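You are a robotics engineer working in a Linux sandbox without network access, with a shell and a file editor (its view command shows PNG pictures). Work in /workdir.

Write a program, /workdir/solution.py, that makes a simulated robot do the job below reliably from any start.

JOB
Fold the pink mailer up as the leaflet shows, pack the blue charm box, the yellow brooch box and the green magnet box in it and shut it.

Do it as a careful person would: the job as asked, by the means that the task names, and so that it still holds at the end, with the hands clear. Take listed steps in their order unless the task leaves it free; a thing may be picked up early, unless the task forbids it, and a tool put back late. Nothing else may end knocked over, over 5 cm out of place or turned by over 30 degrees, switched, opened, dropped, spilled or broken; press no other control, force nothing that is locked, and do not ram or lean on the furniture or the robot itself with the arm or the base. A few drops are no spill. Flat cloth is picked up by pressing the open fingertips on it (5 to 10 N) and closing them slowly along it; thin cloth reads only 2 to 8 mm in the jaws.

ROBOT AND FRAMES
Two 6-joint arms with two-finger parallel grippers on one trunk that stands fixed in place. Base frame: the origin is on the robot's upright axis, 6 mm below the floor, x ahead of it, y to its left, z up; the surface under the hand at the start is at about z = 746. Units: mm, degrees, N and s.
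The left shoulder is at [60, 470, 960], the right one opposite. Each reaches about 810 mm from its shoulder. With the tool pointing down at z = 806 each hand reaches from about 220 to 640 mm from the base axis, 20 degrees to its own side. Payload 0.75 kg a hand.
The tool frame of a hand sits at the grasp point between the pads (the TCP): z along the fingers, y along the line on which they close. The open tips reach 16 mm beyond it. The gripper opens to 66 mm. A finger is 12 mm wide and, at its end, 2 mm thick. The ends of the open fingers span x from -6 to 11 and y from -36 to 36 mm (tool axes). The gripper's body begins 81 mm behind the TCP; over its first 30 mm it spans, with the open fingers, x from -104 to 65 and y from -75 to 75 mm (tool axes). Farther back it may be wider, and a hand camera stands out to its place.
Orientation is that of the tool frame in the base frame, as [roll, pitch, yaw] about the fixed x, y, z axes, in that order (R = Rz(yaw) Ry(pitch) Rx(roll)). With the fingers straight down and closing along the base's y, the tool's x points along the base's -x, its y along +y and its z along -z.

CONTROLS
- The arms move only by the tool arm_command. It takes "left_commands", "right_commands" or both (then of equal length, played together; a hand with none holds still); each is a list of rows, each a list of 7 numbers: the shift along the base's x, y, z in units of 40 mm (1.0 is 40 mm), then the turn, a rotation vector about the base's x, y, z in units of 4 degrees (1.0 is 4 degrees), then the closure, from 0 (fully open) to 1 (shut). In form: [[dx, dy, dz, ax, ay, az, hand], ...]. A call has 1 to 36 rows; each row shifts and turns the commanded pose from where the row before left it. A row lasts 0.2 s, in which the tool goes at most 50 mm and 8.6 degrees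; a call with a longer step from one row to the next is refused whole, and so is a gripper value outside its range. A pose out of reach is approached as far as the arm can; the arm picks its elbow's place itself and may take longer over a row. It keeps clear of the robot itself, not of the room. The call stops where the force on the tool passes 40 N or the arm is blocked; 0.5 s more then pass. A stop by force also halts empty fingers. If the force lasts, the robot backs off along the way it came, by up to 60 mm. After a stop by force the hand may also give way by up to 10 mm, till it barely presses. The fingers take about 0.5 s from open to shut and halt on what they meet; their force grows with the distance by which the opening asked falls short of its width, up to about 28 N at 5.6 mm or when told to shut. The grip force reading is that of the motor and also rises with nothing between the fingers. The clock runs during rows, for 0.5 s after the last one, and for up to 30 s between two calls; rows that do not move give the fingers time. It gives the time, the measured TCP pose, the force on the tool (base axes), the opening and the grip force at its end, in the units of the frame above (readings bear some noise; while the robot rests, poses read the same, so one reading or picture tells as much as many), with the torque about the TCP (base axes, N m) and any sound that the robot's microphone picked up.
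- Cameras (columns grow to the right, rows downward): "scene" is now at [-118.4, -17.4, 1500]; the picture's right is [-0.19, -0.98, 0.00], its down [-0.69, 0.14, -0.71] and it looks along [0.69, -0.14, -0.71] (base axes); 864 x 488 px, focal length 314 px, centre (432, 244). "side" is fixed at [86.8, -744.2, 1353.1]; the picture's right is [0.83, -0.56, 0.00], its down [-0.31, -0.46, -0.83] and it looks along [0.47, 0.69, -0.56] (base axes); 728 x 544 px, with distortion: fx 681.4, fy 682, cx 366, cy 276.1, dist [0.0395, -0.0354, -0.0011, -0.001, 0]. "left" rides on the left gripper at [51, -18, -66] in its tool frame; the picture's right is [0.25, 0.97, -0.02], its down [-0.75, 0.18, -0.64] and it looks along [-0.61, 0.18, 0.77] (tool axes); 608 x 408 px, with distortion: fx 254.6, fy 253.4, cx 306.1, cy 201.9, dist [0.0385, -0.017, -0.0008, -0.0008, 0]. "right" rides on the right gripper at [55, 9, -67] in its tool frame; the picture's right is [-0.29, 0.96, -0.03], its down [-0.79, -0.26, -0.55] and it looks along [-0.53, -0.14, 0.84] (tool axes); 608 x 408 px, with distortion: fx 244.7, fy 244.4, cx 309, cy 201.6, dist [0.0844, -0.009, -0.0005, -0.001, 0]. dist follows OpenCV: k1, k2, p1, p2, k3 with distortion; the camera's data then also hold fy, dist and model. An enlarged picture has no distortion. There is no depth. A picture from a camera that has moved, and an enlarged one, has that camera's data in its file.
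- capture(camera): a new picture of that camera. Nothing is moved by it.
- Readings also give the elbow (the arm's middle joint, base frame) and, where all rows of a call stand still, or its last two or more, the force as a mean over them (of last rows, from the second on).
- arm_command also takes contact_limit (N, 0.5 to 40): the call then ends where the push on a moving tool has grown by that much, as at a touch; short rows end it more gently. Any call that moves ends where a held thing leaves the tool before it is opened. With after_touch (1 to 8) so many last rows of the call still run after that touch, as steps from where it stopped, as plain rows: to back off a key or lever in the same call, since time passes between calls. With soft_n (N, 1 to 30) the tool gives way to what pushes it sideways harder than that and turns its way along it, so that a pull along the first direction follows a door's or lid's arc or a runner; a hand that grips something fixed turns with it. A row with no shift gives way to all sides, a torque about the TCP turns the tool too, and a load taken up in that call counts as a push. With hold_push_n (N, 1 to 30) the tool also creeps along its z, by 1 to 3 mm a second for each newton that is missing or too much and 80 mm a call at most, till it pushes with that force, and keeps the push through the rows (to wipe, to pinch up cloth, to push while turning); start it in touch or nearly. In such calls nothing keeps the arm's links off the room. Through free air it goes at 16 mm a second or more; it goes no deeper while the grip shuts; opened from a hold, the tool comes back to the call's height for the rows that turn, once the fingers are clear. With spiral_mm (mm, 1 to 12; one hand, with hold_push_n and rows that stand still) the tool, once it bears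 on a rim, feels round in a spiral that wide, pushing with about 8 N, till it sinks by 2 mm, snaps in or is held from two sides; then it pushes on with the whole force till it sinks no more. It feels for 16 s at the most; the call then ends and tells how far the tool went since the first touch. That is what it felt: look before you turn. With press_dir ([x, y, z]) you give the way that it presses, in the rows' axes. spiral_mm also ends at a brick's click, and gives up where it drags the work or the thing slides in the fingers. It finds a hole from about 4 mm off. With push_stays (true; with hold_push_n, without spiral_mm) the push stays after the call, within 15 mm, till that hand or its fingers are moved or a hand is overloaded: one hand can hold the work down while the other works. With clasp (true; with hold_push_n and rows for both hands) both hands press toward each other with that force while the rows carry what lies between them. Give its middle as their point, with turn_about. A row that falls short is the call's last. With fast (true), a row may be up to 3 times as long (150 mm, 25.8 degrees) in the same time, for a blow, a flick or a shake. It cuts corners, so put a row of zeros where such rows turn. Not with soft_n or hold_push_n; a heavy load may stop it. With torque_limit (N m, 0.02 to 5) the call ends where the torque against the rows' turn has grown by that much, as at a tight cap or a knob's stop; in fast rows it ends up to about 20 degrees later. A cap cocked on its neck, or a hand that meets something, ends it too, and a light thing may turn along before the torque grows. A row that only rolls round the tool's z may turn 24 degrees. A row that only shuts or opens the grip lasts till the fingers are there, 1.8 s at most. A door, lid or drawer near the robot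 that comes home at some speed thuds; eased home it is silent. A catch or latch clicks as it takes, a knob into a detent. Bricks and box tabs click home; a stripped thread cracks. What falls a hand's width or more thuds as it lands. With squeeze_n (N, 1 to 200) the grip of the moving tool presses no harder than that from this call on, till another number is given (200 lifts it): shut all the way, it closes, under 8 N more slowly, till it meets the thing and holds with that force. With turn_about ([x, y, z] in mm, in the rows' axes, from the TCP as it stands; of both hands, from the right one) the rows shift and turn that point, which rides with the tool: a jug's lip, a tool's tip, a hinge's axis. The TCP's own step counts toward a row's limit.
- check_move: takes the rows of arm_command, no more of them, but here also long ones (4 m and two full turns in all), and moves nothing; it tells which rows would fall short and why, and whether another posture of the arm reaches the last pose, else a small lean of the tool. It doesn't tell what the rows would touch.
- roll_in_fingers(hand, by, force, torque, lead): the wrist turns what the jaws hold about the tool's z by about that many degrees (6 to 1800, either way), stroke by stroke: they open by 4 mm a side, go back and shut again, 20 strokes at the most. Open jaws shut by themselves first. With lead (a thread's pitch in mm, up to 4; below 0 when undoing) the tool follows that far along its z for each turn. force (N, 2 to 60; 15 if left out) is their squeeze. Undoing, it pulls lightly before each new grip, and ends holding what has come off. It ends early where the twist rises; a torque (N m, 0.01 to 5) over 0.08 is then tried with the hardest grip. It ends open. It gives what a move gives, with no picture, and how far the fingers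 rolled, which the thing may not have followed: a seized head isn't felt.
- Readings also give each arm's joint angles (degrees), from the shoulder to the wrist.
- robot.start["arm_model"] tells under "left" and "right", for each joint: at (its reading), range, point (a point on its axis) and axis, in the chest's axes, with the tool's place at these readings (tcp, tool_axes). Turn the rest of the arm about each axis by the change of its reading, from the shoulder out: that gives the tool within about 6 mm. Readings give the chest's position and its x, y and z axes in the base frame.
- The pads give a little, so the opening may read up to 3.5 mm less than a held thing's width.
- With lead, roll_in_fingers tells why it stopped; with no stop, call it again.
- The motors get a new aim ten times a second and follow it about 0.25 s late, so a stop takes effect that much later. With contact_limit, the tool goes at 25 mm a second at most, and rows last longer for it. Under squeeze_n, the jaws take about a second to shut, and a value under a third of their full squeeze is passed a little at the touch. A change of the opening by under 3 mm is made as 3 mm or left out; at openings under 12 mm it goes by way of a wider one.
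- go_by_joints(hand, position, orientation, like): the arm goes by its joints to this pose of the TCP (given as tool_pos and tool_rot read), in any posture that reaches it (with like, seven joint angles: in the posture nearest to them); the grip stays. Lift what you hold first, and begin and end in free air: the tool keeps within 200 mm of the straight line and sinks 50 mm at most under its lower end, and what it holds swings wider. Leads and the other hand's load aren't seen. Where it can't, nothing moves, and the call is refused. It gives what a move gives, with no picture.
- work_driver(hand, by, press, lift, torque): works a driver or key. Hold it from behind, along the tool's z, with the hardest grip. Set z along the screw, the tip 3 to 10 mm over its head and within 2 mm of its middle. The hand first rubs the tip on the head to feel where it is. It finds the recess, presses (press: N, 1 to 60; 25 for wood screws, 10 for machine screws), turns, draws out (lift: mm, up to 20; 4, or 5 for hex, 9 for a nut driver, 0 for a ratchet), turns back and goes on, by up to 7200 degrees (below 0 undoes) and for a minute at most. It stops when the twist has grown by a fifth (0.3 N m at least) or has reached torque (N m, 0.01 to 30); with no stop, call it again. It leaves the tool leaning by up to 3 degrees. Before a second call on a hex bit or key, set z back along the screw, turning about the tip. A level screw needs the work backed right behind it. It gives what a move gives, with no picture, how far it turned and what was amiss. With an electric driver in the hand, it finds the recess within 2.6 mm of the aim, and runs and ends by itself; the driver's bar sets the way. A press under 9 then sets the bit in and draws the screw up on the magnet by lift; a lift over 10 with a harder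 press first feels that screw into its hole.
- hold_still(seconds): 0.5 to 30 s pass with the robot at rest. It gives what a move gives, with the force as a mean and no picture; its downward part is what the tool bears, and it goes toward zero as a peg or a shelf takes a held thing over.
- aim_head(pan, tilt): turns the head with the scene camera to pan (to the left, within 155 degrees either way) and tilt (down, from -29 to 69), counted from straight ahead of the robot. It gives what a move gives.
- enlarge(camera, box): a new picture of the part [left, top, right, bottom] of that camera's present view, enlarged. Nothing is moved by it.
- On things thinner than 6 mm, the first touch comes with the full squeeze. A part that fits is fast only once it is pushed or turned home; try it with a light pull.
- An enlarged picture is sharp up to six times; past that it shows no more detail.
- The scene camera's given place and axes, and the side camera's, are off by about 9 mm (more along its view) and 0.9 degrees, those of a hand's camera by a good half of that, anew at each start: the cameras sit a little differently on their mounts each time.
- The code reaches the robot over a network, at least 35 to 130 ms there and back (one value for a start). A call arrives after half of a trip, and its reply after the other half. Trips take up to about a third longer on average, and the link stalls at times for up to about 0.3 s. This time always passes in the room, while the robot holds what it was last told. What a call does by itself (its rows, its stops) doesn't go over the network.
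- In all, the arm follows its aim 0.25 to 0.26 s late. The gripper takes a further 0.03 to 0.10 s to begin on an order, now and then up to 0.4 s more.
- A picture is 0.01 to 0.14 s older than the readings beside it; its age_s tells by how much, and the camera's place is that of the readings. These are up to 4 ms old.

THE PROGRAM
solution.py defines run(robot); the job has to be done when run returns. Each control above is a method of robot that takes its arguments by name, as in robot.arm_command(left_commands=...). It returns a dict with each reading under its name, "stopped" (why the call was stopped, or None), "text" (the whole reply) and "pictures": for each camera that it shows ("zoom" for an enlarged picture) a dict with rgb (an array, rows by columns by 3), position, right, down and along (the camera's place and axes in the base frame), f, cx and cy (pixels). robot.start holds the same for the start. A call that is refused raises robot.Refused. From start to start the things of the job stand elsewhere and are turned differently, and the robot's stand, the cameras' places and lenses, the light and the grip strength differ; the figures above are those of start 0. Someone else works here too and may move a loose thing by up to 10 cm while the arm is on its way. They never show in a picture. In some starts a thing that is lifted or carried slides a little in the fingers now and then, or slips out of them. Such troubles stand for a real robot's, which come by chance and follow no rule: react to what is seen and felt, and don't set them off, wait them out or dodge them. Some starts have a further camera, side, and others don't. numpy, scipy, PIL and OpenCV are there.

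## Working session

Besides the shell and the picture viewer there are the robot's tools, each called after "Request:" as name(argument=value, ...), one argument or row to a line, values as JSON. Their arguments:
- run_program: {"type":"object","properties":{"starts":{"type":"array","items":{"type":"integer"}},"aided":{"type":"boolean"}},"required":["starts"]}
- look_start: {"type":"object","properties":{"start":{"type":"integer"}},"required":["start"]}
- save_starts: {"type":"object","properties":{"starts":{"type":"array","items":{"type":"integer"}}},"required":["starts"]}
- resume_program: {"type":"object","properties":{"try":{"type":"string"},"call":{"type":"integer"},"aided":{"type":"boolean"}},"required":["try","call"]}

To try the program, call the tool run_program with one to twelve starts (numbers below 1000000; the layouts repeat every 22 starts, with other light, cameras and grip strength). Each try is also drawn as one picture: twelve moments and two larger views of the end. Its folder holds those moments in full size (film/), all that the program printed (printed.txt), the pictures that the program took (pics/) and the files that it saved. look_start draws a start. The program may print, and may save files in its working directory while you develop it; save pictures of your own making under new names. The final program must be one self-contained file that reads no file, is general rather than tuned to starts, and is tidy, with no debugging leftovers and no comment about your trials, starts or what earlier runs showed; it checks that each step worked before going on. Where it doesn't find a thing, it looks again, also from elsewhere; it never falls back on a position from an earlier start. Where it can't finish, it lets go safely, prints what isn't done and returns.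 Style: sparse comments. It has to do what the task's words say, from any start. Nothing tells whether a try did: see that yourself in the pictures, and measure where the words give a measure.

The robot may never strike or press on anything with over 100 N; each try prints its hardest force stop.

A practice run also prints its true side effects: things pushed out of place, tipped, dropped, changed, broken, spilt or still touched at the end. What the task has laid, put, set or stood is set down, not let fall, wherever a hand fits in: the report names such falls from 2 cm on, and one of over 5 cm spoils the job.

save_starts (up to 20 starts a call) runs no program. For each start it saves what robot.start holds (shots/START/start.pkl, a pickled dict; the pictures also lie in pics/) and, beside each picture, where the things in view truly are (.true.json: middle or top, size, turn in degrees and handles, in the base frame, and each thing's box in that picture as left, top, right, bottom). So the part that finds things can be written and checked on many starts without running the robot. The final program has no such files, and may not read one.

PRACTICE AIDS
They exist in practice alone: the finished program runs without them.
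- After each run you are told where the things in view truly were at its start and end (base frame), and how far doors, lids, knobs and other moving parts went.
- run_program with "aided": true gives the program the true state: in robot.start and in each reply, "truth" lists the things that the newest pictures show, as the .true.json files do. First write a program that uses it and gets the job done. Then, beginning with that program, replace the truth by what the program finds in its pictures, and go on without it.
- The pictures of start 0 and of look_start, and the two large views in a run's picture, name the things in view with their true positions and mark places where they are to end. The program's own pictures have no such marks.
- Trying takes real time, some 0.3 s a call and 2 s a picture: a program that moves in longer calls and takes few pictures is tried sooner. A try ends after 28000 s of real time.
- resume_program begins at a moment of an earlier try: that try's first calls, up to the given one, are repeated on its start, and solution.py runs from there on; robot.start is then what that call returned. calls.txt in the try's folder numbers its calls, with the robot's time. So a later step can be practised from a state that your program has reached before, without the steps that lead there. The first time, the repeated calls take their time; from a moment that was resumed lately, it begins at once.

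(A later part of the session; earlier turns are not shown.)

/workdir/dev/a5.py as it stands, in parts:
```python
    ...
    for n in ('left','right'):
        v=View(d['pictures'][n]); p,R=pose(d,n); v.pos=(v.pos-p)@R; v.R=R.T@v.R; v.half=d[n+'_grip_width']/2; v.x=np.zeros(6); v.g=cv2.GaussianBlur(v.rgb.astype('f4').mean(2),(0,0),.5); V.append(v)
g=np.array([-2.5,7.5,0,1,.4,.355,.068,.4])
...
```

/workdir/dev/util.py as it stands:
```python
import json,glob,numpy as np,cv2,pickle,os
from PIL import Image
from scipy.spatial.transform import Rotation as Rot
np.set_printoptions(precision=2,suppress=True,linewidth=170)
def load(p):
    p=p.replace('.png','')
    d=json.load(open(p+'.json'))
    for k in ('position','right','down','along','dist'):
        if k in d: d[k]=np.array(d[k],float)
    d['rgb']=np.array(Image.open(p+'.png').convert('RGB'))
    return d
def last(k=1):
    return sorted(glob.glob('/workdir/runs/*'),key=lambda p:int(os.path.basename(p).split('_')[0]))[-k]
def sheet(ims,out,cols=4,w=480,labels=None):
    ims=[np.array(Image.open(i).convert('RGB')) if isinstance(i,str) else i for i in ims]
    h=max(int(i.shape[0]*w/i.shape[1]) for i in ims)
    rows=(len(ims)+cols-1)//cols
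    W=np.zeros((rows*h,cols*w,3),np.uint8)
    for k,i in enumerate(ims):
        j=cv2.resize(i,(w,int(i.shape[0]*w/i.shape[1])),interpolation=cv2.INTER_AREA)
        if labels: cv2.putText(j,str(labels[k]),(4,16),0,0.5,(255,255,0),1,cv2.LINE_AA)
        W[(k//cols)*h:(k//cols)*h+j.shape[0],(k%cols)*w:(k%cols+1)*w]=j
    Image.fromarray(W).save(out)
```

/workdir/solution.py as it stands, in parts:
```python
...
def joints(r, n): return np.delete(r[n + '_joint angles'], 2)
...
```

```bash
cd /workdir; cat > src/a_arm.py <<'EOF'
"""Folds a roll-end mailer, packs three small boxes in it and shuts it.

Lengths are in mm and angles in degrees. The world frame is the base frame with z = 0 on the table.
"""
import cv2
import numpy as np
from scipy.optimize import least_squares
from scipy.spatial.transform import Rotation

TABLE = np.array([0.0, 0.0, 742.0])  # first guess only; the cameras measure the true height
X, Y, Z = np.eye(3)


class Trouble(Exception):
    """A step did not work."""


class OutOfReach(Trouble):
    """A path leaves the arm's range."""


def vec(*values):
    return np.array(values, float)


def unit(v):
    return v / (np.linalg.norm(v, axis=-1, keepdims=True) + 1e-12)


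def cs(angle):
    return np.cos(np.radians(angle)), np.sin(np.radians(angle))


def bearing(y, x):
    return np.degrees(np.arctan2(y, x))


def wrap(angle, period=360):
    return (angle + period / 2) % period - period / 2


def rx(angle):
    c, s = cs(angle)
    return np.array([[1, 0, 0], [0, c, -s], [0, s, c]])


def ry(angle):
    c, s = cs(angle)
    return np.array([[c, 0, s], [0, 1, 0], [-s, 0, c]])


def rz(angle):
    c, s = cs(angle)
    return np.array([[c, -s, 0], [s, c, 0], [0, 0, 1]])


def turn(rotvec):
    return cv2.Rodrigues(np.radians(np.asarray(rotvec, float)))[0]


def rotvec(R):
    return Rotation.from_matrix(R).as_rotvec(degrees=True)


def apply(frame, points):
    return np.asarray(points, float) @ frame[1].T + frame[0]


def compose(a, b):
    return a[1] @ b[0] + a[0], a[1] @ b[1]


def invert(frame):
    return -frame[0] @ frame[1], frame[1].T


# ---------------------------------------------------------------- arms

UPPER_ARM, CRANK, FOREARM, HAND = 305.94, 11.31, 300.0, 199.7
TIP = vec(2.85, 0, 16)  # midway between the fingers' ends, from the TCP
OPEN = 66.0
DOWN = ry(180)
JOINT_LOW = vec(-170, -100, 16, -171, -102, -171)
JOINT_HIGH = vec(170, 67, 160, 171, 123, 171)


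def chain(q, side):
    """The TCP's pose, and each joint's axis and place."""
    shoulder = vec(60, -470 * side, 960)
    waist = rz(side * q[0])
    elbow = shoulder + (waist @ ry(q[1] + CRANK))[:, 2] * UPPER_ARM
    fore = waist @ ry(q[1] + q[2]) @ rz(side * q[3])
    wrist = elbow + fore[:, 2] * FOREARM
    R = fore @ ry(q[4]) @ rz(side * q[5])
    axes = np.array([side * Z, waist[:, 1], waist[:, 1], side * fore[:, 2], fore[:, 1], side * R[:, 2]])
    return wrist + R[:, 2] * HAND, R, axes, np.array([shoulder, shoulder, elbow, wrist, wrist, wrist])


def solve_joints(p, R, side, near=None):
    w = p - R[:, 2] * HAND - vec(60, -470 * side, 960)
    d = np.linalg.norm(w)
    heading, slope = bearing(w[1], w[0]), bearing(np.hypot(w[0], w[1]), w[2])
    a, b = (np.degrees(np.arccos(np.clip((m * m + d * d - n * n) / (2 * m * d), -1, 1)))
            for m, n in ((UPPER_ARM, FOREARM), (FOREARM, UPPER_ARM)))
    W = (rz(heading) @ ry(slope + b)).T @ R
    q = vec(side * heading, slope - a - CRANK, a + b + CRANK, side * bearing(W[1, 2], W[0, 2]),
            bearing(np.hypot(W[0, 2], W[1, 2]), W[2, 2]), side * bearing(W[2, 1], -W[2, 0]))
    if near is None:
        return q
    options = [near + wrap(o - near) for o in (q, q * [1, 1, 1, 1, -1, 1] + [0, 0, 0, 180, 0, 180])]
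    return min(options, key=lambda o: np.abs(o - near).sum())


class Servo:
    """Learns how far the soft joints trail their command, and leads them by that much."""

    def __init__(self, side):
        self.side = side
        self.state = np.r_[np.zeros(6), 0.2, 0.95, 0.5, 0.2, 0.25, 0.25, np.zeros(4)]
        self.cov = np.diag(np.r_[4, 4, 4, 1, 1, 1, 0.1, 0.3, 0.2, 0.15, 0.15, 0.15, 0.2, 0.2, 0.1, 0.1] ** 2)

    def terms(self, q, sense):
        """Maps the state to the lead of the TCP's position and orientation."""
        p, _, axes, places = chain(q, self.side)
        J = np.r_[np.radians(np.cross(axes, p - places)).T, axes.T]
        lever = np.linalg.norm((0.8 * places[3] + 0.2 * p - places[1:3])[:, :2], axis=1) / 100 - [4, 2.8]
        return np.c_[np.eye(6), J * sense, J[:, 1:3] * lever, J[:, 1:3] * lever * sense[1:3]]

    def command(self, q, sense):
        p, R = chain(q, self.side)[:2]
        lead = self.terms(q, sense) @ self.state
        return p + lead[:3], turn(lead[3:]) @ R

    def drift(self, mm):
        self.cov[:6, :6] += np.diag([mm ** 2] * 3 + [(mm / 7) ** 2] * 3)

    def learn(self, q, sense, reached):
        p, R = chain(q, self.side)[:2]
        H = self.terms(q, sense)
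        gain = self.cov @ H.T @ np.linalg.inv(H @ self.cov @ H.T + np.diag([0.6] * 3 + [0.02] * 3))
        self.state += gain @ np.r_[p - reached[0], rotvec(R @ reached[1].T)]
        self.cov -= gain @ H @ self.cov


class Arm:
    """One arm. Its poses are those of the point between the fingers' ends, in the world frame."""

    def __init__(self, robot, name):
        self.robot, self.name = robot, name
        self.side = 1 if name == "right" else -1
        self.base = (-TABLE, np.eye(3))
        self.zeros = np.zeros(6)
        self.mount = None
        self.servo = Servo(self.side)
        self.note(robot.start)
        self.sent = self.reading
        self.goal = self.joints.copy()
        self.sense = np.zeros(6)
        self.gap = OPEN

    def note(self, reply):
        self.reply = reply
        self.reading = (vec(*reply[self.name + "_tool_pos"]),
                        Rotation.from_euler("xyz", reply[self.name + "_tool_rot"], degrees=True).as_matrix())
        self.joints = solve_joints(*self.reading, self.side, np.delete(reply[self.name + "_joint angles"], 2))
        self.width = reply[self.name + "_grip_width"]

    def forward(self, q):
        p, R = chain(q + self.zeros, self.side)[:2]
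        return compose(self.base, (p + R @ TIP, R))

    def inverse(self, p, R, near=None):
        p, R = compose(invert(self.base), (p - R @ TIP, R))
        return solve_joints(p, R, self.side, near) - self.zeros

    @property
    def pose(self):
        return self.forward(self.joints)

    @property
    def aim(self):
        return self.forward(self.goal)

    @property
    def shoulder(self):
        return apply(self.base, vec(60, -470 * self.side, 960))

    def trace(self, path, q, gap):
        """Joint angles and openings in small steps along poses (p, R) or (p, R, opening)."""
        steps = [np.r_[q, gap]]
        p0, R0 = self.forward(q)
        for p, R, *rest in path:
            swing, new_gap = rotvec(R @ R0.T), rest[0] if rest else gap
            n = int(max(np.linalg.norm(p - p0) / 8, np.linalg.norm(swing) / 3)) + 1
            for t in np.arange(1, n + 1) / n:
                q = self.inverse(p0 + (p - p0) * t, turn(swing * t) @ R0, q)
                steps.append(np.r_[q, gap + (new_gap - gap) * t])
            p0, R0, gap = p, R, new_gap
        return np.array(steps)

    def move(self, path, speed=60, free=False):
        """Follows a path; free says that it ends in the air."""
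        steps = self.trace(path, self.goal, self.gap)
        if joint_margin(steps[1:, :6]) < -1.5:
            raise OutOfReach(f"the {self.name} arm cannot follow its path")
        return self.play(steps, speed, free)

    def play(self, steps, speed, free):
        points = np.array([self.forward(s[:6])[0] for s in steps])
        change = np.abs(np.diff(steps, axis=0))
        rate = min(34.0, 8 + speed / 3)
        spans = np.max([np.linalg.norm(np.diff(points, axis=0), axis=1) / speed, change[:, 6] / 60,
                        change[:, :6].max(axis=1) / rate], axis=0) + 1e-6
        clock = np.r_[0, np.cumsum(spans)]
        n = int(clock[-1] / 0.2) + 3
        pace = np.minimum(1, np.minimum(np.arange(1, n + 1) / 2, (np.arange(n, 0, -1) - 0.6) / 3))
        rows = []
        for t in np.cumsum(pace) / pace.sum() * clock[-1]:
            step = vec(*(np.interp(t, clock, column) for column in steps.T))
            self.sense = np.clip(self.sense + (step[:6] - self.goal) / 0.06, -1, 1)
            self.goal, self.gap = step[:6], step[6]
            rows += self.rows_to(*self.servo.command(self.goal, self.sense))
        heard = ""
        for part in np.array_split(rows + [[0.0] * 6 + rows[-1][6:]], len(rows) // 36 + 1):
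            heard += self.send(part.tolist())
        if free:
            self.servo.learn(self.goal, self.sense, self.reading)
        return heard

    def rows_to(self, p, R):
        shift, swing = p - self.sent[0], rotvec(R @ self.sent[1].T)
        n = int(max(np.linalg.norm(shift) / 48, np.linalg.norm(swing) / 8.4)) + 1
        self.sent = (p, R)
        return [[*shift / 40 / n, *swing / 4 / n, np.clip(1 - self.gap / OPEN, 0, 1)]] * n

    def send(self, rows, **options):
        self.note(self.robot.arm_command(**{self.name + "_commands": rows}, **options))
        self.servo.drift(0.7)
        if self.reply["stopped"]:
            self.goal, self.sense = self.joints.copy(), np.zeros(6)
            self.sent = self.servo.command(self.goal, self.sense)
            self.servo.drift(8)
            raise Trouble(f"the {self.name} arm was stopped: {self.reply['stopped']}")
        return self.reply["text"]

    def grip(self, gap, **options):
        self.gap = gap
        return self.send([[0.0] * 6 + [float(np.clip(1 - gap / OPEN, 0, 1))]] * 2, **options)

    def shift(self, by, speed=60, free=True):
        p, R = self.aim
        return self.move([(p + by, R)], speed, free)

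    def swing(self, p, R, gap=None, q=None):
        """Goes through free air by the joints, raised where that way would sag."""
        q = self.inverse(p, R) if q is None else q
        if joint_margin(q) < -1.5:
            raise OutOfReach(f"the {self.name} arm cannot reach its aim")
        start = self.aim[0]
        steps = np.linspace(np.r_[self.goal, self.gap], np.r_[q, self.gap if gap is None else gap], 30)
        for step, on_line in zip(steps[1:], np.linspace(start, p, 30)[1:]):
            for _ in range(4):
                tcp, _, axes, places = chain(step[:6], self.side)
                J = np.radians(np.cross(axes[:3], tcp - places[:3])).T
                step[:3] += np.linalg.solve(J.T @ J + 0.3 * np.eye(3), J.T @ (on_line - self.forward(step[:6])[0]))
                step[:3] = np.clip(step[:3], JOINT_LOW[:3] - 1.5, JOINT_HIGH[:3] + 1.5)
        self.play(steps, 180, True)

    def park(self):
        self.swing(vec(330, -500 * self.side, 300), DOWN, OPEN)


def joint_margin(q):
    return min((q - JOINT_LOW).min(), (JOINT_HIGH - q).min())


EOF
cat > src/b_vis.py <<'EOF'
# ---------------------------------------------------------------- cameras

BOARD = 3.0
HALF_OUTLINE = [
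    [(-119.5, 12), (-119.5, 90.5)], [(-117.4, 92), (-115.5, 118), (-101.6, 142.6), (-64, 142.6)],
    [(-58, 144), (-58, 157.8)], [(-53.9, 163), (-50.9, 224.3), (-41, 224.3)], [(-18, 224.3), (18, 224.3)],
    [(41, 224.3), (50.9, 224.3), (53.9, 163)], [(58, 157.8), (58, 144)],
    [(64, 142.6), (101.6, 142.6), (115.5, 118), (117.2, 95)],
    [(128, 101.8), (140.6, 116.4), (155.2, 127.8), (168.8, 136.2), (203.8, 136.2), (222.2, 84)],
    [(232, 77.5), (268, 77.5)], [(286, 60), (286, 0)]]
HALF_SLOTS = [[(41, 89.1), (18, 89.1)], [(18, 84.7), (41, 84.7)],
              [(-18, 89.1), (-41, 89.1)], [(-41, 84.7), (-18, 84.7)]]


class View:
    """A picture with its camera's pose (frame) and lens."""

    def __init__(self, picture):
        self.rgb = np.asarray(picture["rgb"]).astype(np.float32)
        axes = np.column_stack([picture["right"], picture["down"], picture["along"]])
        self.told = (vec(*picture["position"]), Rotation.from_matrix(axes).as_matrix())
        self.frame = (self.told[0] - TABLE, self.told[1])
        self.focal = vec(picture["f"], picture.get("fy", picture["f"]))
        self.centre = vec(picture["cx"], picture["cy"]) - 0.5
        self.dist = vec(*picture.get("dist", np.zeros(5)))
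        self.size = vec(*self.rgb.shape[1::-1])

    def project(self, points, frame=None):
        p, R = frame or self.frame
        local = (points - p) @ R
        xy = local[..., :2] / np.maximum(local[..., 2:], 1.0)
        if self.dist.any():
            k1, k2, p1, p2, _ = self.dist
            r2 = np.minimum((xy * xy).sum(-1, keepdims=True), 3)
            xy = xy * (1 + k1 * r2 + k2 * r2 * r2 + 2 * np.clip(xy @ [p2, p1], -0.1, 0.1)[..., None]) + r2 * [p2, p1]
        return xy * self.focal + self.centre

    def inside(self, pixels, border=4):
        return ((pixels > border) & (pixels < self.size - 1 - border)).all(-1)

    def plan(self, corner, shape, step, height):
        """The picture laid onto a level plane: rows run along x and columns along y."""
        i, j = np.indices(shape)
        pixels = self.project(np.dstack([corner[0] + i * step, corner[1] + j * step, 0 * i + height]))
        return sample(self.rgb, pixels) * self.inside(pixels, 0)[..., None]


def sample(image, pixels):
    pixels = np.clip(pixels, -1e4, 1e4).astype(np.float32)
    return cv2.remap(image, pixels[..., 0], pixels[..., 1], cv2.INTER_LINEAR, borderMode=cv2.BORDER_REPLICATE)


def blur(image, sigma):
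    return cv2.GaussianBlur(image, (0, 0), sigma)


def pinkness(rgb):
    return np.log(rgb + 12) @ np.float32([1, -2, 1])


def robot_mask(rgb, size, grow):
    """Where the black robot shows."""
    level = blur(rgb, 1).max(axis=2)
    dark = np.uint8(level < 0.42 * np.percentile(level, 75))
    dark = cv2.morphologyEx(dark, cv2.MORPH_OPEN, np.ones((size, size)))
    return cv2.dilate(dark, np.ones((grow, grow)))


def nudged(frame, x):
    return frame[0] + x[:3], turn(x[3:6]) @ frame[1]


def find_steps(image, pixels, normals, span, dark_bias=False):
    """The strongest fall of the image along each normal: its place and its size."""
    s = np.arange(-span, span + 0.1, 0.5)
    profile = sample(image, pixels[:, None] + normals[:, None] * s[:, None])
    fall = np.zeros_like(profile)
    fall[:, 2:-2] = profile[:, :-4] - profile[:, 4:]
    merit = fall * (1 - 0.4 * np.abs(s) / span)
    if dark_bias:
        merit /= (np.roll(profile, -4, axis=1) + 10) ** 1.5
    best = merit.argmax(axis=1)
    size = fall[np.arange(len(best)), best]
    weight = np.clip(fall - 0.4 * size[:, None], 0, None) * (np.abs(s - s[best, None]) < 2.6)
    return pixels + normals * (weight @ s / (weight.sum(axis=1) + 1e-9))[:, None], size


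def edge_samples(lines):
    points, normals = [], []
    for line in lines:
        for a, b in zip(np.array(line), np.array(line[1:])):
            d, length = unit(b - a), np.linalg.norm(b - a)
            for t in np.linspace(2.5, length - 2.5, int(length / 3.5)):
                for s in (1, -1):
                    points.append([*(a + d * t) * [1, s], BOARD])
                    normals.append([-d[1], d[0] * s, 0])
    return np.array(points), np.array(normals)


def match_outline(view, frame, spans):
    """Refines the camera's pose in the frame of the flat blank. Also gives that pose's weight matrix."""
    chroma = blur(view.rgb, 0.5) @ np.float32([1, -2, 1])
    hidden = robot_mask(view.rgb, 9, 11)
    for span in spans:
        points, outward = edge_samples(HALF_OUTLINE + (HALF_SLOTS if span < 6 else []))
        pixels = view.project(points, frame)
        along = unit(view.project(points + np.cross(outward, Z), frame) - pixels)
        normals = along[:, ::-1] * [-1, 1]
        normals *= np.sign(((view.project(points + outward, frame) - pixels) * normals).sum(1))[:, None]
        found, size = find_steps(chroma, pixels, normals, span)
        use = view.inside(pixels) & (size > 7) & (sample(hidden, found[None])[0] == 0)
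        if use.sum() < 60:
            raise Trouble("too little of the blank is in view")

        def misses(x):
            off = view.project(points[use], nudged(frame, x)) - found[use]
            return np.r_[(off * normals[use]).sum(1), x[:3] * (0.3 if span > 8 else 0.01)]

        fit = least_squares(misses, np.zeros(6), loss="cauchy", f_scale=max(0.5, span / 8), max_nfev=25)
        frame = nudged(frame, fit.x)
    if np.mean(np.abs(fit.fun) < 0.7) < 0.75:
        raise Trouble("the blank's outline does not match")
    return frame, np.linalg.cholesky(fit.jac.T @ fit.jac + 1e-6 * np.eye(6)).T


def spot_blank(view):
    """Rough frame of the flat blank, by matching its shape to the pink on the table."""
    step, corner, reach = 6, vec(-200, -1000), 54
    rgb = view.plan(corner, (220, 300), step, BOARD)
    known = 1 - robot_mask(rgb + 1, 3, 3).astype(np.float32)
    known *= rgb.max(axis=2) > 0
    pink = pinkness(rgb) * known
    half = np.concatenate(HALF_OUTLINE)
    outline = np.r_[half, half[::-1] * [1, -1]]
    best = (-1, None, None)
    for yaw in range(-180, 180, 4):
        body = np.zeros((2 * reach + 1,) * 2, np.float32)
        cv2.fillPoly(body, [np.int32(np.round(outline @ rz(yaw)[:2, :2].T / step + reach))[:, ::-1].copy()], 1)
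        inner, outer = body - cv2.erode(body, np.ones((9, 9))), cv2.dilate(body, np.ones((9, 9))) - body
        seen = [cv2.filter2D(known, -1, k, borderType=cv2.BORDER_CONSTANT) for k in (inner, outer)]
        means = [cv2.filter2D(pink, -1, k, borderType=cv2.BORDER_CONSTANT) / (n + 1) for k, n in zip((inner, outer), seen)]
        score = (means[0] - means[1]) * seen[0] / inner.sum()
        if score.max() > best[0]:
            best = (score.max(), np.unravel_index(score.argmax(), score.shape), yaw)
    if best[0] < 0.06:
        raise Trouble("the flat mailer is not in view")
    return vec(*corner + step * np.array(best[1]), 0), rz(best[2])


def finger_corners(gap, side, length=42):
    """Corners of the end of one finger, from the point between the fingers' ends."""
    return np.array([[x, side * (gap / 2 + y), -back] for back in (0, length) for x, y in (
        (-5.2 - 0.367 * back, 0.5 + 0.103 * back), (5.2 + 0.2 * back, 0.5 + 0.103 * back),
        (5.2 + 0.2 * back, 2 + 0.438 * back), (-5.2 - 0.367 * back, 2 + 0.438 * back))])


def match_fingers(view, grey, told, gap):
    """The hand camera's pose on the gripper, from the outline of the open fingers."""
    x = np.zeros(6)
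    for span in (36, 24, 12, 6, 4, 3):
        points, found, normals = [], [], []
        for side in (1, -1):
            corners = finger_corners(gap, side)
            pixels = view.project(corners, nudged(told, x))
            hull = cv2.convexHull(np.float32(pixels), returnPoints=False)[:, 0]
            for a, b in zip(hull, np.roll(hull, 1)):
                length = np.linalg.norm(pixels[a] - pixels[b])
                if min(a, b) > 3 or length < 6:
                    continue
                t = np.linspace(2.5 / length, 1 - 2.5 / length, max(8, int(length / 5)))[:, None]
                edge = corners[a] + (corners[b] - corners[a]) * t
                normal = unit(pixels[b] - pixels[a])[::-1] * [1, -1]
                normal = np.tile(normal * np.sign(normal @ (pixels.mean(0) - pixels[a])), (len(t), 1))
                at, size = find_steps(grey, view.project(edge, nudged(told, x)), normal, span, True)
                for store, values in ((points, edge), (found, at), (normals, normal)):
                    store.extend(values[size > 8])

        def misses(x):
            off = view.project(np.array(points), nudged(told, x)) - found
            return np.r_[(off * normals).sum(1), x * vec(1, 1, 1, 12, 12, 12) * span / 24]

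        fit = least_squares(misses, x, loss="soft_l1", f_scale=span / 6)
        x = fit.x
    if np.median(np.abs(fit.fun)) > 0.6:
        raise Trouble("the fingers are not where the hand camera should see them")
    return nudged(told, x)


class Head:
    """The scene camera, with its mounting error taken out."""

    def __init__(self, robot):
        self.robot = robot
        self.error = (np.zeros(3), np.eye(3))
        self.wide = View(robot.start["pictures"]["scene"])

    def corrected(self, picture):
        view = View(picture)
        view.frame = compose(view.frame, self.error)
        return view

    def face(self, point):
        d = point - self.wide.frame[0]
        self.robot.aim_head(pan=float(bearing(d[1], d[0])), tilt=float(min(68, bearing(-d[2], np.hypot(*d[:2])))))
        return self.look()

    def look(self):
        self.wide = self.corrected(self.robot.capture(camera="scene")["pictures"]["scene"])
        return self.wide

    def zoom(self, points):
        """An enlarged view that holds these points."""
        pixels = self.wide.project(np.asarray(points))
        size = self.wide.size * np.clip((np.ptp(pixels, axis=0) / self.wide.size).max(), 1 / 6, 1)
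        corner = np.clip((pixels.min(0) + pixels.max(0) - size) / 2, 0, self.wide.size - size)
        box = [float(v) for v in (*corner, *corner + size)]
        return self.corrected(self.robot.enlarge(camera="scene", box=box)["pictures"]["zoom"])

    def find_blank(self, calibrate=False):
        """The frame of the flat blank: x towards its lid, y to its left."""
        blank = spot_blank(self.look())
        view = self.zoom(apply(blank, [(-150, 160, 0), (-150, -160, 0), (320, 100, 0), (320, -100, 0),
                                       (-80, 255, 0), (80, 255, 0), (-80, -255, 0), (80, -255, 0)]))
        camera, _ = match_outline(view, compose(invert(blank), view.frame), (30, 20, 12, 8, 5, 4))
        p, R = compose(view.frame, invert(camera))
        blank = (p * [1, 1, 0], rz(bearing(R[1, 0], R[0, 0])))
        if calibrate:
            change = compose(invert(view.frame), compose(blank, camera))
            self.error = compose(self.error, change)
            self.wide.frame = compose(self.wide.frame, change)
        return blank


def survey_poses(arm, blank):
    """Poses in reach, in varied postures, from which the hand camera sees the blank."""
    rng = np.random.default_rng(0)
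    options = []
    for _ in range(4000):
        R = turn(vec(*rng.uniform(-45, 45, 2), 0)) @ rz(rng.uniform(-180, 180)) @ DOWN
        sight = R @ unit(vec(-0.25, 0, 1))
        distance = rng.uniform(130, 380)
        p = apply(blank, vec(30, -20 * arm.side, 0)) - sight * distance
        q = arm.inverse(p, R)
        if (sight[2] < -0.5 and R[2, 2] < -0.6 and p[2] > 110 and 270 < p[0] < 520 and joint_margin(q) > 6
                and q[4] > 25 and abs(q[5]) < 130):
            options.append((distance, q))
    options = [q for _, q in sorted(options, key=lambda o: o[0])[:max(40, len(options) // 3)]]
    chosen = options[:1]
    while 0 < len(chosen) < 9:
        chosen.append(max(options, key=lambda q: np.linalg.norm((q - chosen) * [1, 1, 1, 1, 1, 0.4], axis=1).min()))
    route = [arm.goal]
    while chosen:
        route.append(chosen.pop(int(np.abs(chosen - route[-1]).max(axis=1).argmin())))
    return route[1:]


def survey(arm, blank):
    shots = []
    for q in survey_poses(arm, blank):
        arm.swing(*arm.forward(q), OPEN, q)
        view = View(arm.robot.capture(camera=arm.name)["pictures"][arm.name])
        shots.append((view, arm.joints, compose(invert(compose(arm.reading, (TIP, np.eye(3)))), view.told)))
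    return shots


def calibrate_arm(arm, blank, shots):
    """Finds the joints' zero errors and the arm's place from hand-camera views of the blank."""
    if len(shots) < 5:
        raise Trouble(f"the {arm.name} hand cannot look at the blank")
    told = (np.mean([s[2][0] for s in shots], axis=0),
            Rotation.from_matrix([s[2][1] for s in shots]).mean().as_matrix())
    grey = blur(np.mean([s[0].rgb.mean(axis=2) for s in shots], axis=0), 0.5)
    arm.mount = mount = match_fingers(shots[0][0], grey, told, arm.width)
    spread = vec(20, 20, 20, 1, 1, 3, 2, 2, 2, 8, 5, 5, 0.15, 0.15, 0.15, 0.3, 0.3, 0.3)

    def camera(q):
        return compose(invert(blank), compose(arm.forward(q), arm.mount))

    def misses(x):
        arm.base, arm.zeros = (x[:3] - turn(x[3:6]) @ TABLE, turn(x[3:6])), x[6:12]
        arm.mount = compose((x[12:15], turn(x[15:])), mount)
        out = [x / spread * 0.5]
        for q, (p, R), weight in seen:
            at = camera(q)
            out.append(weight @ np.r_[at[0] - p, rotvec(at[1] @ R.T)])
        return np.concatenate(out)

    x, matched = np.zeros(18), {}
    for _ in range(3):
        for i, (view, q, _) in enumerate(shots):
            try:
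                if i not in matched:
                    frame, weight = match_outline(view, camera(q), (45, 30, 18, 10, 5, 4))
                    cov = np.linalg.inv(weight.T @ weight) / 4 + np.diag([0.3] * 3 + [0.01] * 3)
                    matched[i] = (q, frame, np.linalg.cholesky(np.linalg.inv(cov)).T)
            except Trouble:
                continue
        seen = list(matched.values())
        x = least_squares(misses, x, loss="soft_l1").x
        errors = np.linalg.norm(misses(x)[18:].reshape(-1, 6), axis=1)
        matched = {i: matched[i] for i, error in zip(matched, errors) if error < 4}
        if len(matched) == len(shots):
            break
    log("cal", arm.name, len(matched), errors, x)
    if len(matched) < 5:
        raise Trouble(f"the {arm.name} hand's views of the blank do not agree")


EOF
cat > src/dbg.py <<'EOF'
import pickle, os, time
from PIL import Image
np.set_printoptions(precision=1, suppress=True, linewidth=200)
_T0 = time.time()
def log(*a):
    with open('log.txt', 'a') as f: print(*[round(float(v), 2) if isinstance(v, (float, np.floating)) else v for v in a], file=f)
class Rec:
    def __init__(s, robot): s._r = robot; s.start = robot.start; s.Refused = robot.Refused; s.n = 0; s.T = {}; s.t = 0; s.note(robot.start)
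    def note(s, r):
        s.t = r.get('time', s.t)
        for t in r.get('truth') or []: s.T[t['name'].replace('pink mailer ', '')] = dict(t, n=s.n)
    def __getattr__(s, k):
        def f(**kw):
            s.n += 1; r = getattr(s._r, k)(**kw); s.note(r)
            if k == 'arm_command':
                x = [l for l in r['text'].split('\n') if not l.startswith(('time', 'left', 'right_', 'right joints', 'chest', 'head'))]
                if x: log('   !', s.n, x)
            return r
        return f
    def __reduce__(s): return (int, ())
SH = {'front wall': 'F', 'back wall': 'B', 'lid': 'lid', 'tuck flap': 'tuck'}
for _s in ('left', 'right'):
    for _a, _b in (('front ear', 'fe'), ('back ear', 'be'), ('outer wall', 'o'), ('wall top', 't'), ('inner wall', 'i'), ('lid wing', 'w')): SH[_s + ' ' + _a] = _s[0].upper() + _b
def truth(robot):
    T = robot.T
    if 'pink mailer' not in T: return ''
    m = T['pink mailer']
    return f"M{[int(v) for v in m['centre']]} y{m['yaw']+90:.0f} t{m['tilt']} " + ' '.join(f"{b}={T[a]['now']:.0f}{'' if T[a]['n']==robot.n else '?'}" for a, b in SH.items() if a in T and abs(T[a]['now']) > .5)
def save(robot, name, obj):
    pickle.dump(obj, open(f'{name}.pkl', 'wb')); log('CHECKPOINT', name, os.path.basename(os.getcwd()), 'call', robot.n + getattr(Rec, 'base', 0), 't', robot.t, 'real', round(time.time() - _T0))
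    pickle.dump(robot.n + getattr(Rec, 'base', 0), open(f'{name}.n', 'wb'))
def restore(path):
    Rec.base = pickle.load(open(f'/workdir/runs/{path}.n', 'rb')); return pickle.load(open(f'/workdir/runs/{path}.pkl', 'rb'))
def snap(robot, side, p, r, tag):
    px = side.project(np.array(p)); k = r * side.focal[0] / np.linalg.norm(p - side.frame[0]); k = np.clip(k, 60, 360); s = vec(k, k * .747) * 2; c = np.clip(px - s / 2, 0, side.size - s)
    im = robot.enlarge(camera='side', box=[float(v) for v in (*c, *c + s)])['pictures']['zoom']['rgb']
    Image.fromarray(im).save(f's{robot.n:03d}_{tag}.jpg')


EOF
cat > exp/e1.py <<'EOF'
def run(robot):
    robot = Rec(robot)
    L, R = Arm(robot, 'left'), Arm(robot, 'right'); head = Head(robot)
    old = Servo.learn
    def learn(s, q, sense, reached):
        p, Q = chain(q, s.side)[:2]; log('  err', p - reached[0], rotvec(Q @ reached[1].T)); old(s, q, sense, reached)
    Servo.learn = learn
    L.park(); R.park()
    head.face(vec(400, -150, 0))
    blank = head.find_blank(True); log(blank[0], rotvec(blank[1]), truth(robot), head.error[0], rotvec(head.error[1]))
    for a in (L, R):
        calibrate_arm(a, blank, survey(a, blank)); a.park(); log((a.servo.state*10))
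    save(robot, 'cal', (L, R, head, blank, View(robot.start['pictures']['side'])))
EOF
cat > b.sh <<'EOF'
#!/bin/bash
cd /workdir; cat src/[a-z]_*.py src/dbg.py "$@" > solution.py; python3 -m py_compile solution.py
EOF
cat > l.sh <<'EOF'
#!/bin/bash
cd /workdir/runs; n=$(ls | cut -d_ -f1 | sort -n | tail -1); for d in ${n}_*; do echo "== $d"; cat $d/log.txt; done
EOF
chmod +x b.sh l.sh; ./b.sh exp/e1.py
cd dev; cat > a7.py <<'EOF'
from util import *
exec(open('../solution.py').read())
for s in range(22):
    d=pickle.load(open(f'../shots/{s}/start.pkl','rb')); t=[t for t in json.load(open(f'../shots/{s}/pics/000_scene.true.json'))['things'] if t['name']=='pink mailer'][0]
    b=spot_blank(View(d['pictures']['scene'])); print(s,b[0][:2]-t['centre'][:2],round(rotvec(b[1])[2]-t['yaw']-90),end='; ')
EOF
time python3 a7.py
```

```text
0 [11. -8.] 1; 1 [ 0. -8.] -1; 2 [-2. -7.] 2; 3 [8. 5.] -2; 4 [-18.  -3.] 1; 5 [10. -6.] 2; 6 [14.  8.] 1; 7 [2. 8.] 0; 8 [6. 0.] -1; 9 [-1. -6.] -2; 10 [ -6. -14.] 0; 11 [-2. 22.] 2; 12 [12. -8.] 1; 13 [5. 3.] -1; 14 [10. 10.] 0; 15 [ 3. 14.] -1; 16 [-16.   1.] -2; 17 [-5.  8.] 1; 18 [ 4. -3.] -1; 19 [9. 4.] -2; 20 [4. 5.] 0; 21 [ 6. -3.] 0; 
real	0m22.036s
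user	0m22.005s
sys	0m0.136s
```

Request:
run_program(
  starts=[0],
  aided=true,
)

```text
start 0: the program crashed; ended at 109 s after 46 calls; force stops 0; side effects: none; picture: runs/007_start0/film.png
truly, at the start (base frame, mm): pink mailer middle [407.0, -212.0, 747.0], turned -87.0 degrees; blue charm box middle [514.0, 93.0, 759.0], turned -51.0 degrees; pink mailer inside top [411.0, -212.0, 749.0], turned -87.0 degrees; yellow brooch box middle [340.0, 71.0, 759.0], turned -22.0 degrees; green magnet box middle [420.0, 90.0, 759.0], turned 131.0 degrees; white order tray middle [423.0, 79.0, 752.0], turned -85.0 degrees; pink mailer left inner wall middle [397.0, -18.0, 747.0], turned to 0.0 degrees (shut 90.0, open 0.0); pink mailer left wall top middle [398.0, -52.0, 747.0], turned to 0.0 degrees (shut 90.0, open 0.0); pink mailer left outer wall middle [400.0, -87.0, 747.0], turned to -0.0 degrees (shut 90.0, open 0.0); pink mailer left front ear middle [314.0, -102.0, 747.0], turned to -0.0 degrees (shut 90.0, open 0.0); pink mailer front wall middle [320.0, -217.0, 747.0], turned to 0.0 degrees (shut 90.0, open 0.0); pink mailer left back ear middle [487.0, -92.0, 747.0], turned to 0.0 degrees (shut 90.0, open 0.0); apple doll arm middle [542.0, 261.0, 767.0], turned -87.0 degrees; pink mailer right front ear middle [327.0, -332.0, 747.0], turned to -0.0 degrees (shut 90.0, open 0.0); pink mailer right outer wall middle [414.0, -337.0, 747.0], turned to -0.0 degrees (shut 90.0, open 0.0); pink mailer back wall middle [495.0, -207.0, 747.0], turned to -0.0 degrees (shut 90.0, open 0.0)
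truly, at the end (base frame, mm): pink mailer middle [407.0, -212.0, 747.0], turned -87.0 degrees; blue charm box middle [514.0, 93.0, 759.0], turned -51.0 degrees; pink mailer inside top [411.0, -212.0, 749.0], turned -87.0 degrees; yellow brooch box middle [340.0, 71.0, 759.0], turned -22.0 degrees; green magnet box middle [420.0, 90.0, 759.0], turned 131.0 degrees; pink mailer right inner wall middle [418.0, -406.0, 747.0], turned to 0.0 degrees (shut 90.0, open 0.0); pink mailer right wall top middle [416.0, -372.0, 747.0], turned to 0.0 degrees (shut 90.0, open 0.0); pink mailer right front ear middle [327.0, -332.0, 747.0], turned to -0.0 degrees (shut 90.0, open 0.0); pink mailer right outer wall middle [414.0, -337.0, 747.0], turned to -0.0 degrees (shut 90.0, open 0.0); round doll plinth middle [585.0, 451.0, 804.0], turned -87.0 degrees; pink mailer right back ear middle [500.0, -322.0, 747.0], turned to 0.0 degrees (shut 90.0, open 0.0); pink doll bodice middle [549.0, 336.0, 771.0], turned -87.0 degrees; white petticoat middle [605.0, 594.0, 761.0], turned -87.0 degrees; doll work board middle [618.0, 453.0, 755.0], turned -87.0 degrees; pink mailer front wall middle [320.0, -217.0, 747.0], turned to 0.0 degrees (shut 90.0, open 0.0); plain doll arm middle [603.0, 347.0, 764.0], turned -87.0 degrees
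truly, parts that move: pink mailer left inner wall turns from 90 (shut) to 0 (open) degrees: 0 at the start, 0 to 0 on the way, 0 at the end; pink mailer left wall top turns from 90 (shut) to 0 (open) degrees: 0 at the start, 0 to 0 on the way, 0 at the end; pink mailer left outer wall turns from 90 (shut) to 0 (open) degrees: -0 at the start, -0 to -0 on the way, -0 at the end; pink mailer left front ear turns from 90 (shut) to 0 (open) degrees: -0 at the start, -0 to -0 on the way, -0 at the end; pink mailer front wall turns from 90 (shut) to 0 (open) degrees: 0 at the start, 0 to 0 on the way, 0 at the end; pink mailer left back ear turns from 90 (shut) to 0 (open) degrees: 0 at the start, 0 to 0 on the way, 0 at the end; pink mailer right front ear turns from 90 (shut) to 0 (open) degrees: -0 at the start, -0 to -0 on the way, -0 at the end; pink mailer right outer wall turns from 90 (shut) to 0 (open) degrees: -0 at the start, -0 to -0 on the way, -0 at the end
Traceback (most recent call last):
  File "solution.py", line 636, in run
    save(robot, 'cal', (L, R, head, blank, View(robot.start['pictures']['side'])))
    ~~~~^^^^^^^^^^^^^^^^^^^^^^^^^^^^^^^^^^^^^^^^^^^^^^^^^^^^^^^^^^^^^^^^^^^^^^^^^^
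  File "solution.py", line 614, in save
    pickle.dump(obj, open(f'{name}.pkl', 'wb')); log('CHECKPOINT', name, os.path.basename(os.getcwd()), 'call', robot.n + getattr(Rec, 'base', 0), 't', robot.t, 'real', round(time.time() - _T0))
    ~~~~~~~~~~~^^^^^^^^^^^^^^^^^^^^^^^^^^^^^^^^
_pickle.PicklingError: Can't pickle <class '<run_path>.Arm'>: import of module '<run_path>' failed
```

```bash
/workdir/l.sh
```

```text
== 007_start0
  err [ 0.1  0.8 -5.5] [ 1.2  0.1 -0.2]
  err [ 0.2  0.3 -3.2] [-1.   0.2 -0. ]
[ 405.3 -214.5    0. ] [0.  0.  2.9] M[407, -212, 747] y3 t0  [ 2.4  5.  13.5] [-0.3 -0.2  0.1]
  err [ 0.9 -4.1  9.7] [-1.2 -0.4 -0.3]
  err [ 1.4  1.8 -1.9] [-0.8 -1.2  0.7]
  err [ 5.  -7.1 23.5] [-3.6 -2.2  0.7]
  err [ 0.3  2.  -4. ] [-0.  -0.3 -0.3]
  err [-2.4  0.3  2.1] [-1.1  1.5 -1.5]
  err [2.2 0.4 4.4] [-0.2 -1.1  1.9]
  err [-1.7 -0.5 -1.7] [1.1 1.3 0.7]
  err [ 0.2  1.7 -3.1] [-0.3  1.3 -1.4]
  err [ 0.2  0.5 -0.2] [-0.4  0.8 -0.5]
cal left 8 [0.9 1.7 1.2 1.4 2.  1.1 0.5 1.  9.7] [-4.5 -1.8 -7.9  0.4 -0.1 -0.7  0.7  0.1 -0.3 -3.6  0.4 -0.4  0.  -0.1  0.5  0.3 -0.1  0. ]
  err [-3.2  0.5  0.6] [ 1.7 -1.1  0.3]
[-12.8   6.4 -65.2   1.2   1.2  -2.9   1.   14.7   6.1   5.6   2.3  -0.   -9.   -6.6   0.7  -1.1]
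  err [3.2 2.9 4.8] [ 0.8 -0.7 -0.4]
  err [ 0.9 -0.5  1.7] [ 1.4 -1.4  0.9]
  err [-2.8  2.6 -0.8] [ 0.8  0.1 -0.4]
  err [ 7.6 -0.5  3.3] [-1.1 -1.5 -0.5]
  err [-2.4 -1.8 -1.5] [2.1 1.7 1. ]
  err [-2.   0.4  6.3] [ 1.1 -1.4 -0.1]
  err [ 3.2  0.3 -1.2] [ 0.3  0.4 -0.5]
  err [ 0.4  0.6 -0.1] [-0.2  1.  -0.2]
  err [-2.1  0.1 -2.3] [-1.9  0.2 -0.2]
cal right 9 [1.  0.6 1.  0.5 1.  0.9 2.  0.9 0.4] [ 6.2 -2.4 -1.8  0.3 -0.4 -0.5 -0.7  0.4  0.   3.3  0.9 -1.1 -0.  -0.1  0.6 -0.3 -0.1  0. ]
  err [-0.1  2.1 -0.3] [-1.1 -0.1  0.3]
[-3.4 16.4 -7.4 -0.5 -4.7 -0.1  2.6  6.8  5.6 -2.2  1.7  3.5 -3.5  6.9  0.   2. ]
```

```bash
cd /workdir; python3 - <<'EOF'
s=open('src/dbg.py').read()
a=s.index('def save('); b=s.index('def snap(')
s=s[:a]+'''class _P(pickle.Pickler):
    def persistent_id(s, o):
        if isinstance(o, Rec): return 'robot'
        if isinstance(o, type) and o.__module__ == Rec.__module__: return o.__name__
def save(robot, name, obj):
    n = robot.n + getattr(Rec, 'base', 0)
    with open(f'{name}.pkl', 'wb') as f: _P(f).dump((n, obj))
    log('CHECKPOINT', name, os.path.basename(os.getcwd()), 'call', n, 't', robot.t, 'real', round(time.time() - _T0))
def restore(robot, path):
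    u = pickle.Unpickler(open(f'/workdir/runs/{path}.pkl', 'rb')); u.persistent_load = lambda k: robot if k == 'robot' else globals()[k]
    Rec.base, obj = u.load(); return obj
'''+s[b:]
s=s.replace("    def __reduce__(s): return (int, ())\n","")
open('src/dbg.py','w').write(s)
EOF
cat > exp/e2.py <<'EOF'
def run(robot):
    robot = Rec(robot)
    L, R = Arm(robot, 'left'), Arm(robot, 'right'); D=[]
    Servo.learn = lambda *a: None
    blank=(vec(405,-214,0),rz(3))
    for a in (L, R): a.servo.state[:]=0; a.park()
    for a in (L, R):
        def rec(tag): D.append((a.name,tag,a.goal.copy(),a.joints.copy(),a.reply[a.name+'_force'],a.reply[a.name+'_moment'],a.sense.copy()))
        qs=survey_poses(a, blank); home=a.goal.copy()
        for q in [home]+qs[:5]+[home]+qs[5:]+[home]:
            a.swing(*a.forward(q), OPEN, q); rec('arr'); a.note(robot.hold_still(seconds=1.5)); rec('hold')
            for s in (1,-1):
                a.play(np.linspace(np.r_[q,66],np.r_[q-s*3,66],4),40,False); a.play(np.linspace(np.r_[q-s*3,66],np.r_[q,66],4),25,False); rec(s); a.note(robot.hold_still(seconds=1.)); rec(2*s)
    pickle.dump(D,open('D.pkl','wb'))
EOF
./b.sh exp/e2.py; cat > dev/a8.py <<'EOF'
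from util import *
exec(open('../solution.py').read())
np.set_printoptions(precision=1,suppress=True,linewidth=200,formatter={'float':lambda v:f'{v:.1f}'})
D=pickle.load(open(last()+'/D.pkl','rb'))
for i in range(0,len(D),6):
    d=D[i:i+6]; q=d[0][2]; s=1 if d[0][0]=='right' else -1
    print(d[0][0][0],q.astype(int),'creep',d[1][3]-d[0][3],'band',(d[5][3]-d[3][3])/2,'ctr',(d[5][3]+d[3][3])/2-q,chain((d[5][3]+d[3][3])/2,s)[0]-chain(q,s)[0])
print(np.mean([abs(D[i+3][3]-D[i+2][3]) for i in range(0,len(D),6)],0)*10)
EOF
```

```text
(no output)
```

Request:
run_program(
  starts=[0],
  aided=true,
)

```text
start 0: the program ran to its end; ended at 547 s after 197 calls; force stops 0; side effects: none; picture: runs/008_start0/film.png
truly, at the start (base frame, mm): pink mailer middle [407.0, -212.0, 747.0], turned -87.0 degrees; blue charm box middle [514.0, 93.0, 759.0], turned -51.0 degrees; pink mailer inside top [411.0, -212.0, 749.0], turned -87.0 degrees; yellow brooch box middle [340.0, 71.0, 759.0], turned -22.0 degrees; green magnet box middle [420.0, 90.0, 759.0], turned 131.0 degrees; white order tray middle [423.0, 79.0, 752.0], turned -85.0 degrees; pink mailer left inner wall middle [397.0, -18.0, 747.0], turned to 0.0 degrees (shut 90.0, open 0.0); pink mailer left wall top middle [398.0, -52.0, 747.0], turned to 0.0 degrees (shut 90.0, open 0.0); pink mailer left outer wall middle [400.0, -87.0, 747.0], turned to -0.0 degrees (shut 90.0, open 0.0); pink mailer left front ear middle [314.0, -102.0, 747.0], turned to -0.0 degrees (shut 90.0, open 0.0); pink mailer front wall middle [320.0, -217.0, 747.0], turned to 0.0 degrees (shut 90.0, open 0.0); pink mailer left back ear middle [487.0, -92.0, 747.0], turned to 0.0 degrees (shut 90.0, open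 0.0); apple doll arm middle [542.0, 261.0, 767.0], turned -87.0 degrees; pink mailer right front ear middle [327.0, -332.0, 747.0], turned to -0.0 degrees (shut 90.0, open 0.0); pink mailer right outer wall middle [414.0, -337.0, 747.0], turned to -0.0 degrees (shut 90.0, open 0.0); pink mailer back wall middle [495.0, -207.0, 747.0], turned to -0.0 degrees (shut 90.0, open 0.0)
truly, at the end (base frame, mm): pink mailer middle [407.0, -212.0, 747.0], turned -87.0 degrees; blue charm box middle [514.0, 93.0, 759.0], turned -51.0 degrees; pink mailer inside top [411.0, -212.0, 749.0], turned -87.0 degrees; yellow brooch box middle [340.0, 71.0, 759.0], turned -22.0 degrees; green magnet box middle [420.0, 90.0, 759.0], turned 131.0 degrees; pink mailer right inner wall middle [418.0, -406.0, 747.0], turned to 0.0 degrees (shut 90.0, open 0.0); pink mailer right wall top middle [416.0, -372.0, 747.0], turned to 0.0 degrees (shut 90.0, open 0.0); pink mailer right front ear middle [327.0, -332.0, 747.0], turned to -0.0 degrees (shut 90.0, open 0.0); pink mailer right outer wall middle [414.0, -337.0, 747.0], turned to -0.0 degrees (shut 90.0, open 0.0); round doll plinth middle [585.0, 451.0, 804.0], turned -87.0 degrees; pink doll bodice middle [549.0, 336.0, 771.0], turned -87.0 degrees; pink mailer right back ear middle [500.0, -322.0, 747.0], turned to 0.0 degrees (shut 90.0, open 0.0); white petticoat middle [605.0, 594.0, 761.0], turned -87.0 degrees; pink mailer front wall middle [320.0, -217.0, 747.0], turned to 0.0 degrees (shut 90.0, open 0.0); doll work board middle [618.0, 453.0, 755.0], turned -87.0 degrees; apple doll arm middle [542.0, 261.0, 767.0], turned -87.0 degrees
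truly, parts that move: pink mailer left inner wall turns from 90 (shut) to 0 (open) degrees: 0 at the start, 0 to 0 on the way, 0 at the end; pink mailer left wall top turns from 90 (shut) to 0 (open) degrees: 0 at the start, 0 to 0 on the way, 0 at the end; pink mailer left outer wall turns from 90 (shut) to 0 (open) degrees: -0 at the start, -0 to -0 on the way, -0 at the end; pink mailer left front ear turns from 90 (shut) to 0 (open) degrees: -0 at the start, -0 to -0 on the way, -0 at the end; pink mailer front wall turns from 90 (shut) to 0 (open) degrees: 0 at the start, 0 to 0 on the way, 0 at the end; pink mailer left back ear turns from 90 (shut) to 0 (open) degrees: 0 at the start, 0 to 0 on the way, 0 at the end; pink mailer right front ear turns from 90 (shut) to 0 (open) degrees: -0 at the start, -0 to -0 on the way, -0 at the end; pink mailer right outer wall turns from 90 (shut) to 0 (open) degrees: -0 at the start, -0 to -0 on the way, -0 at the end
```

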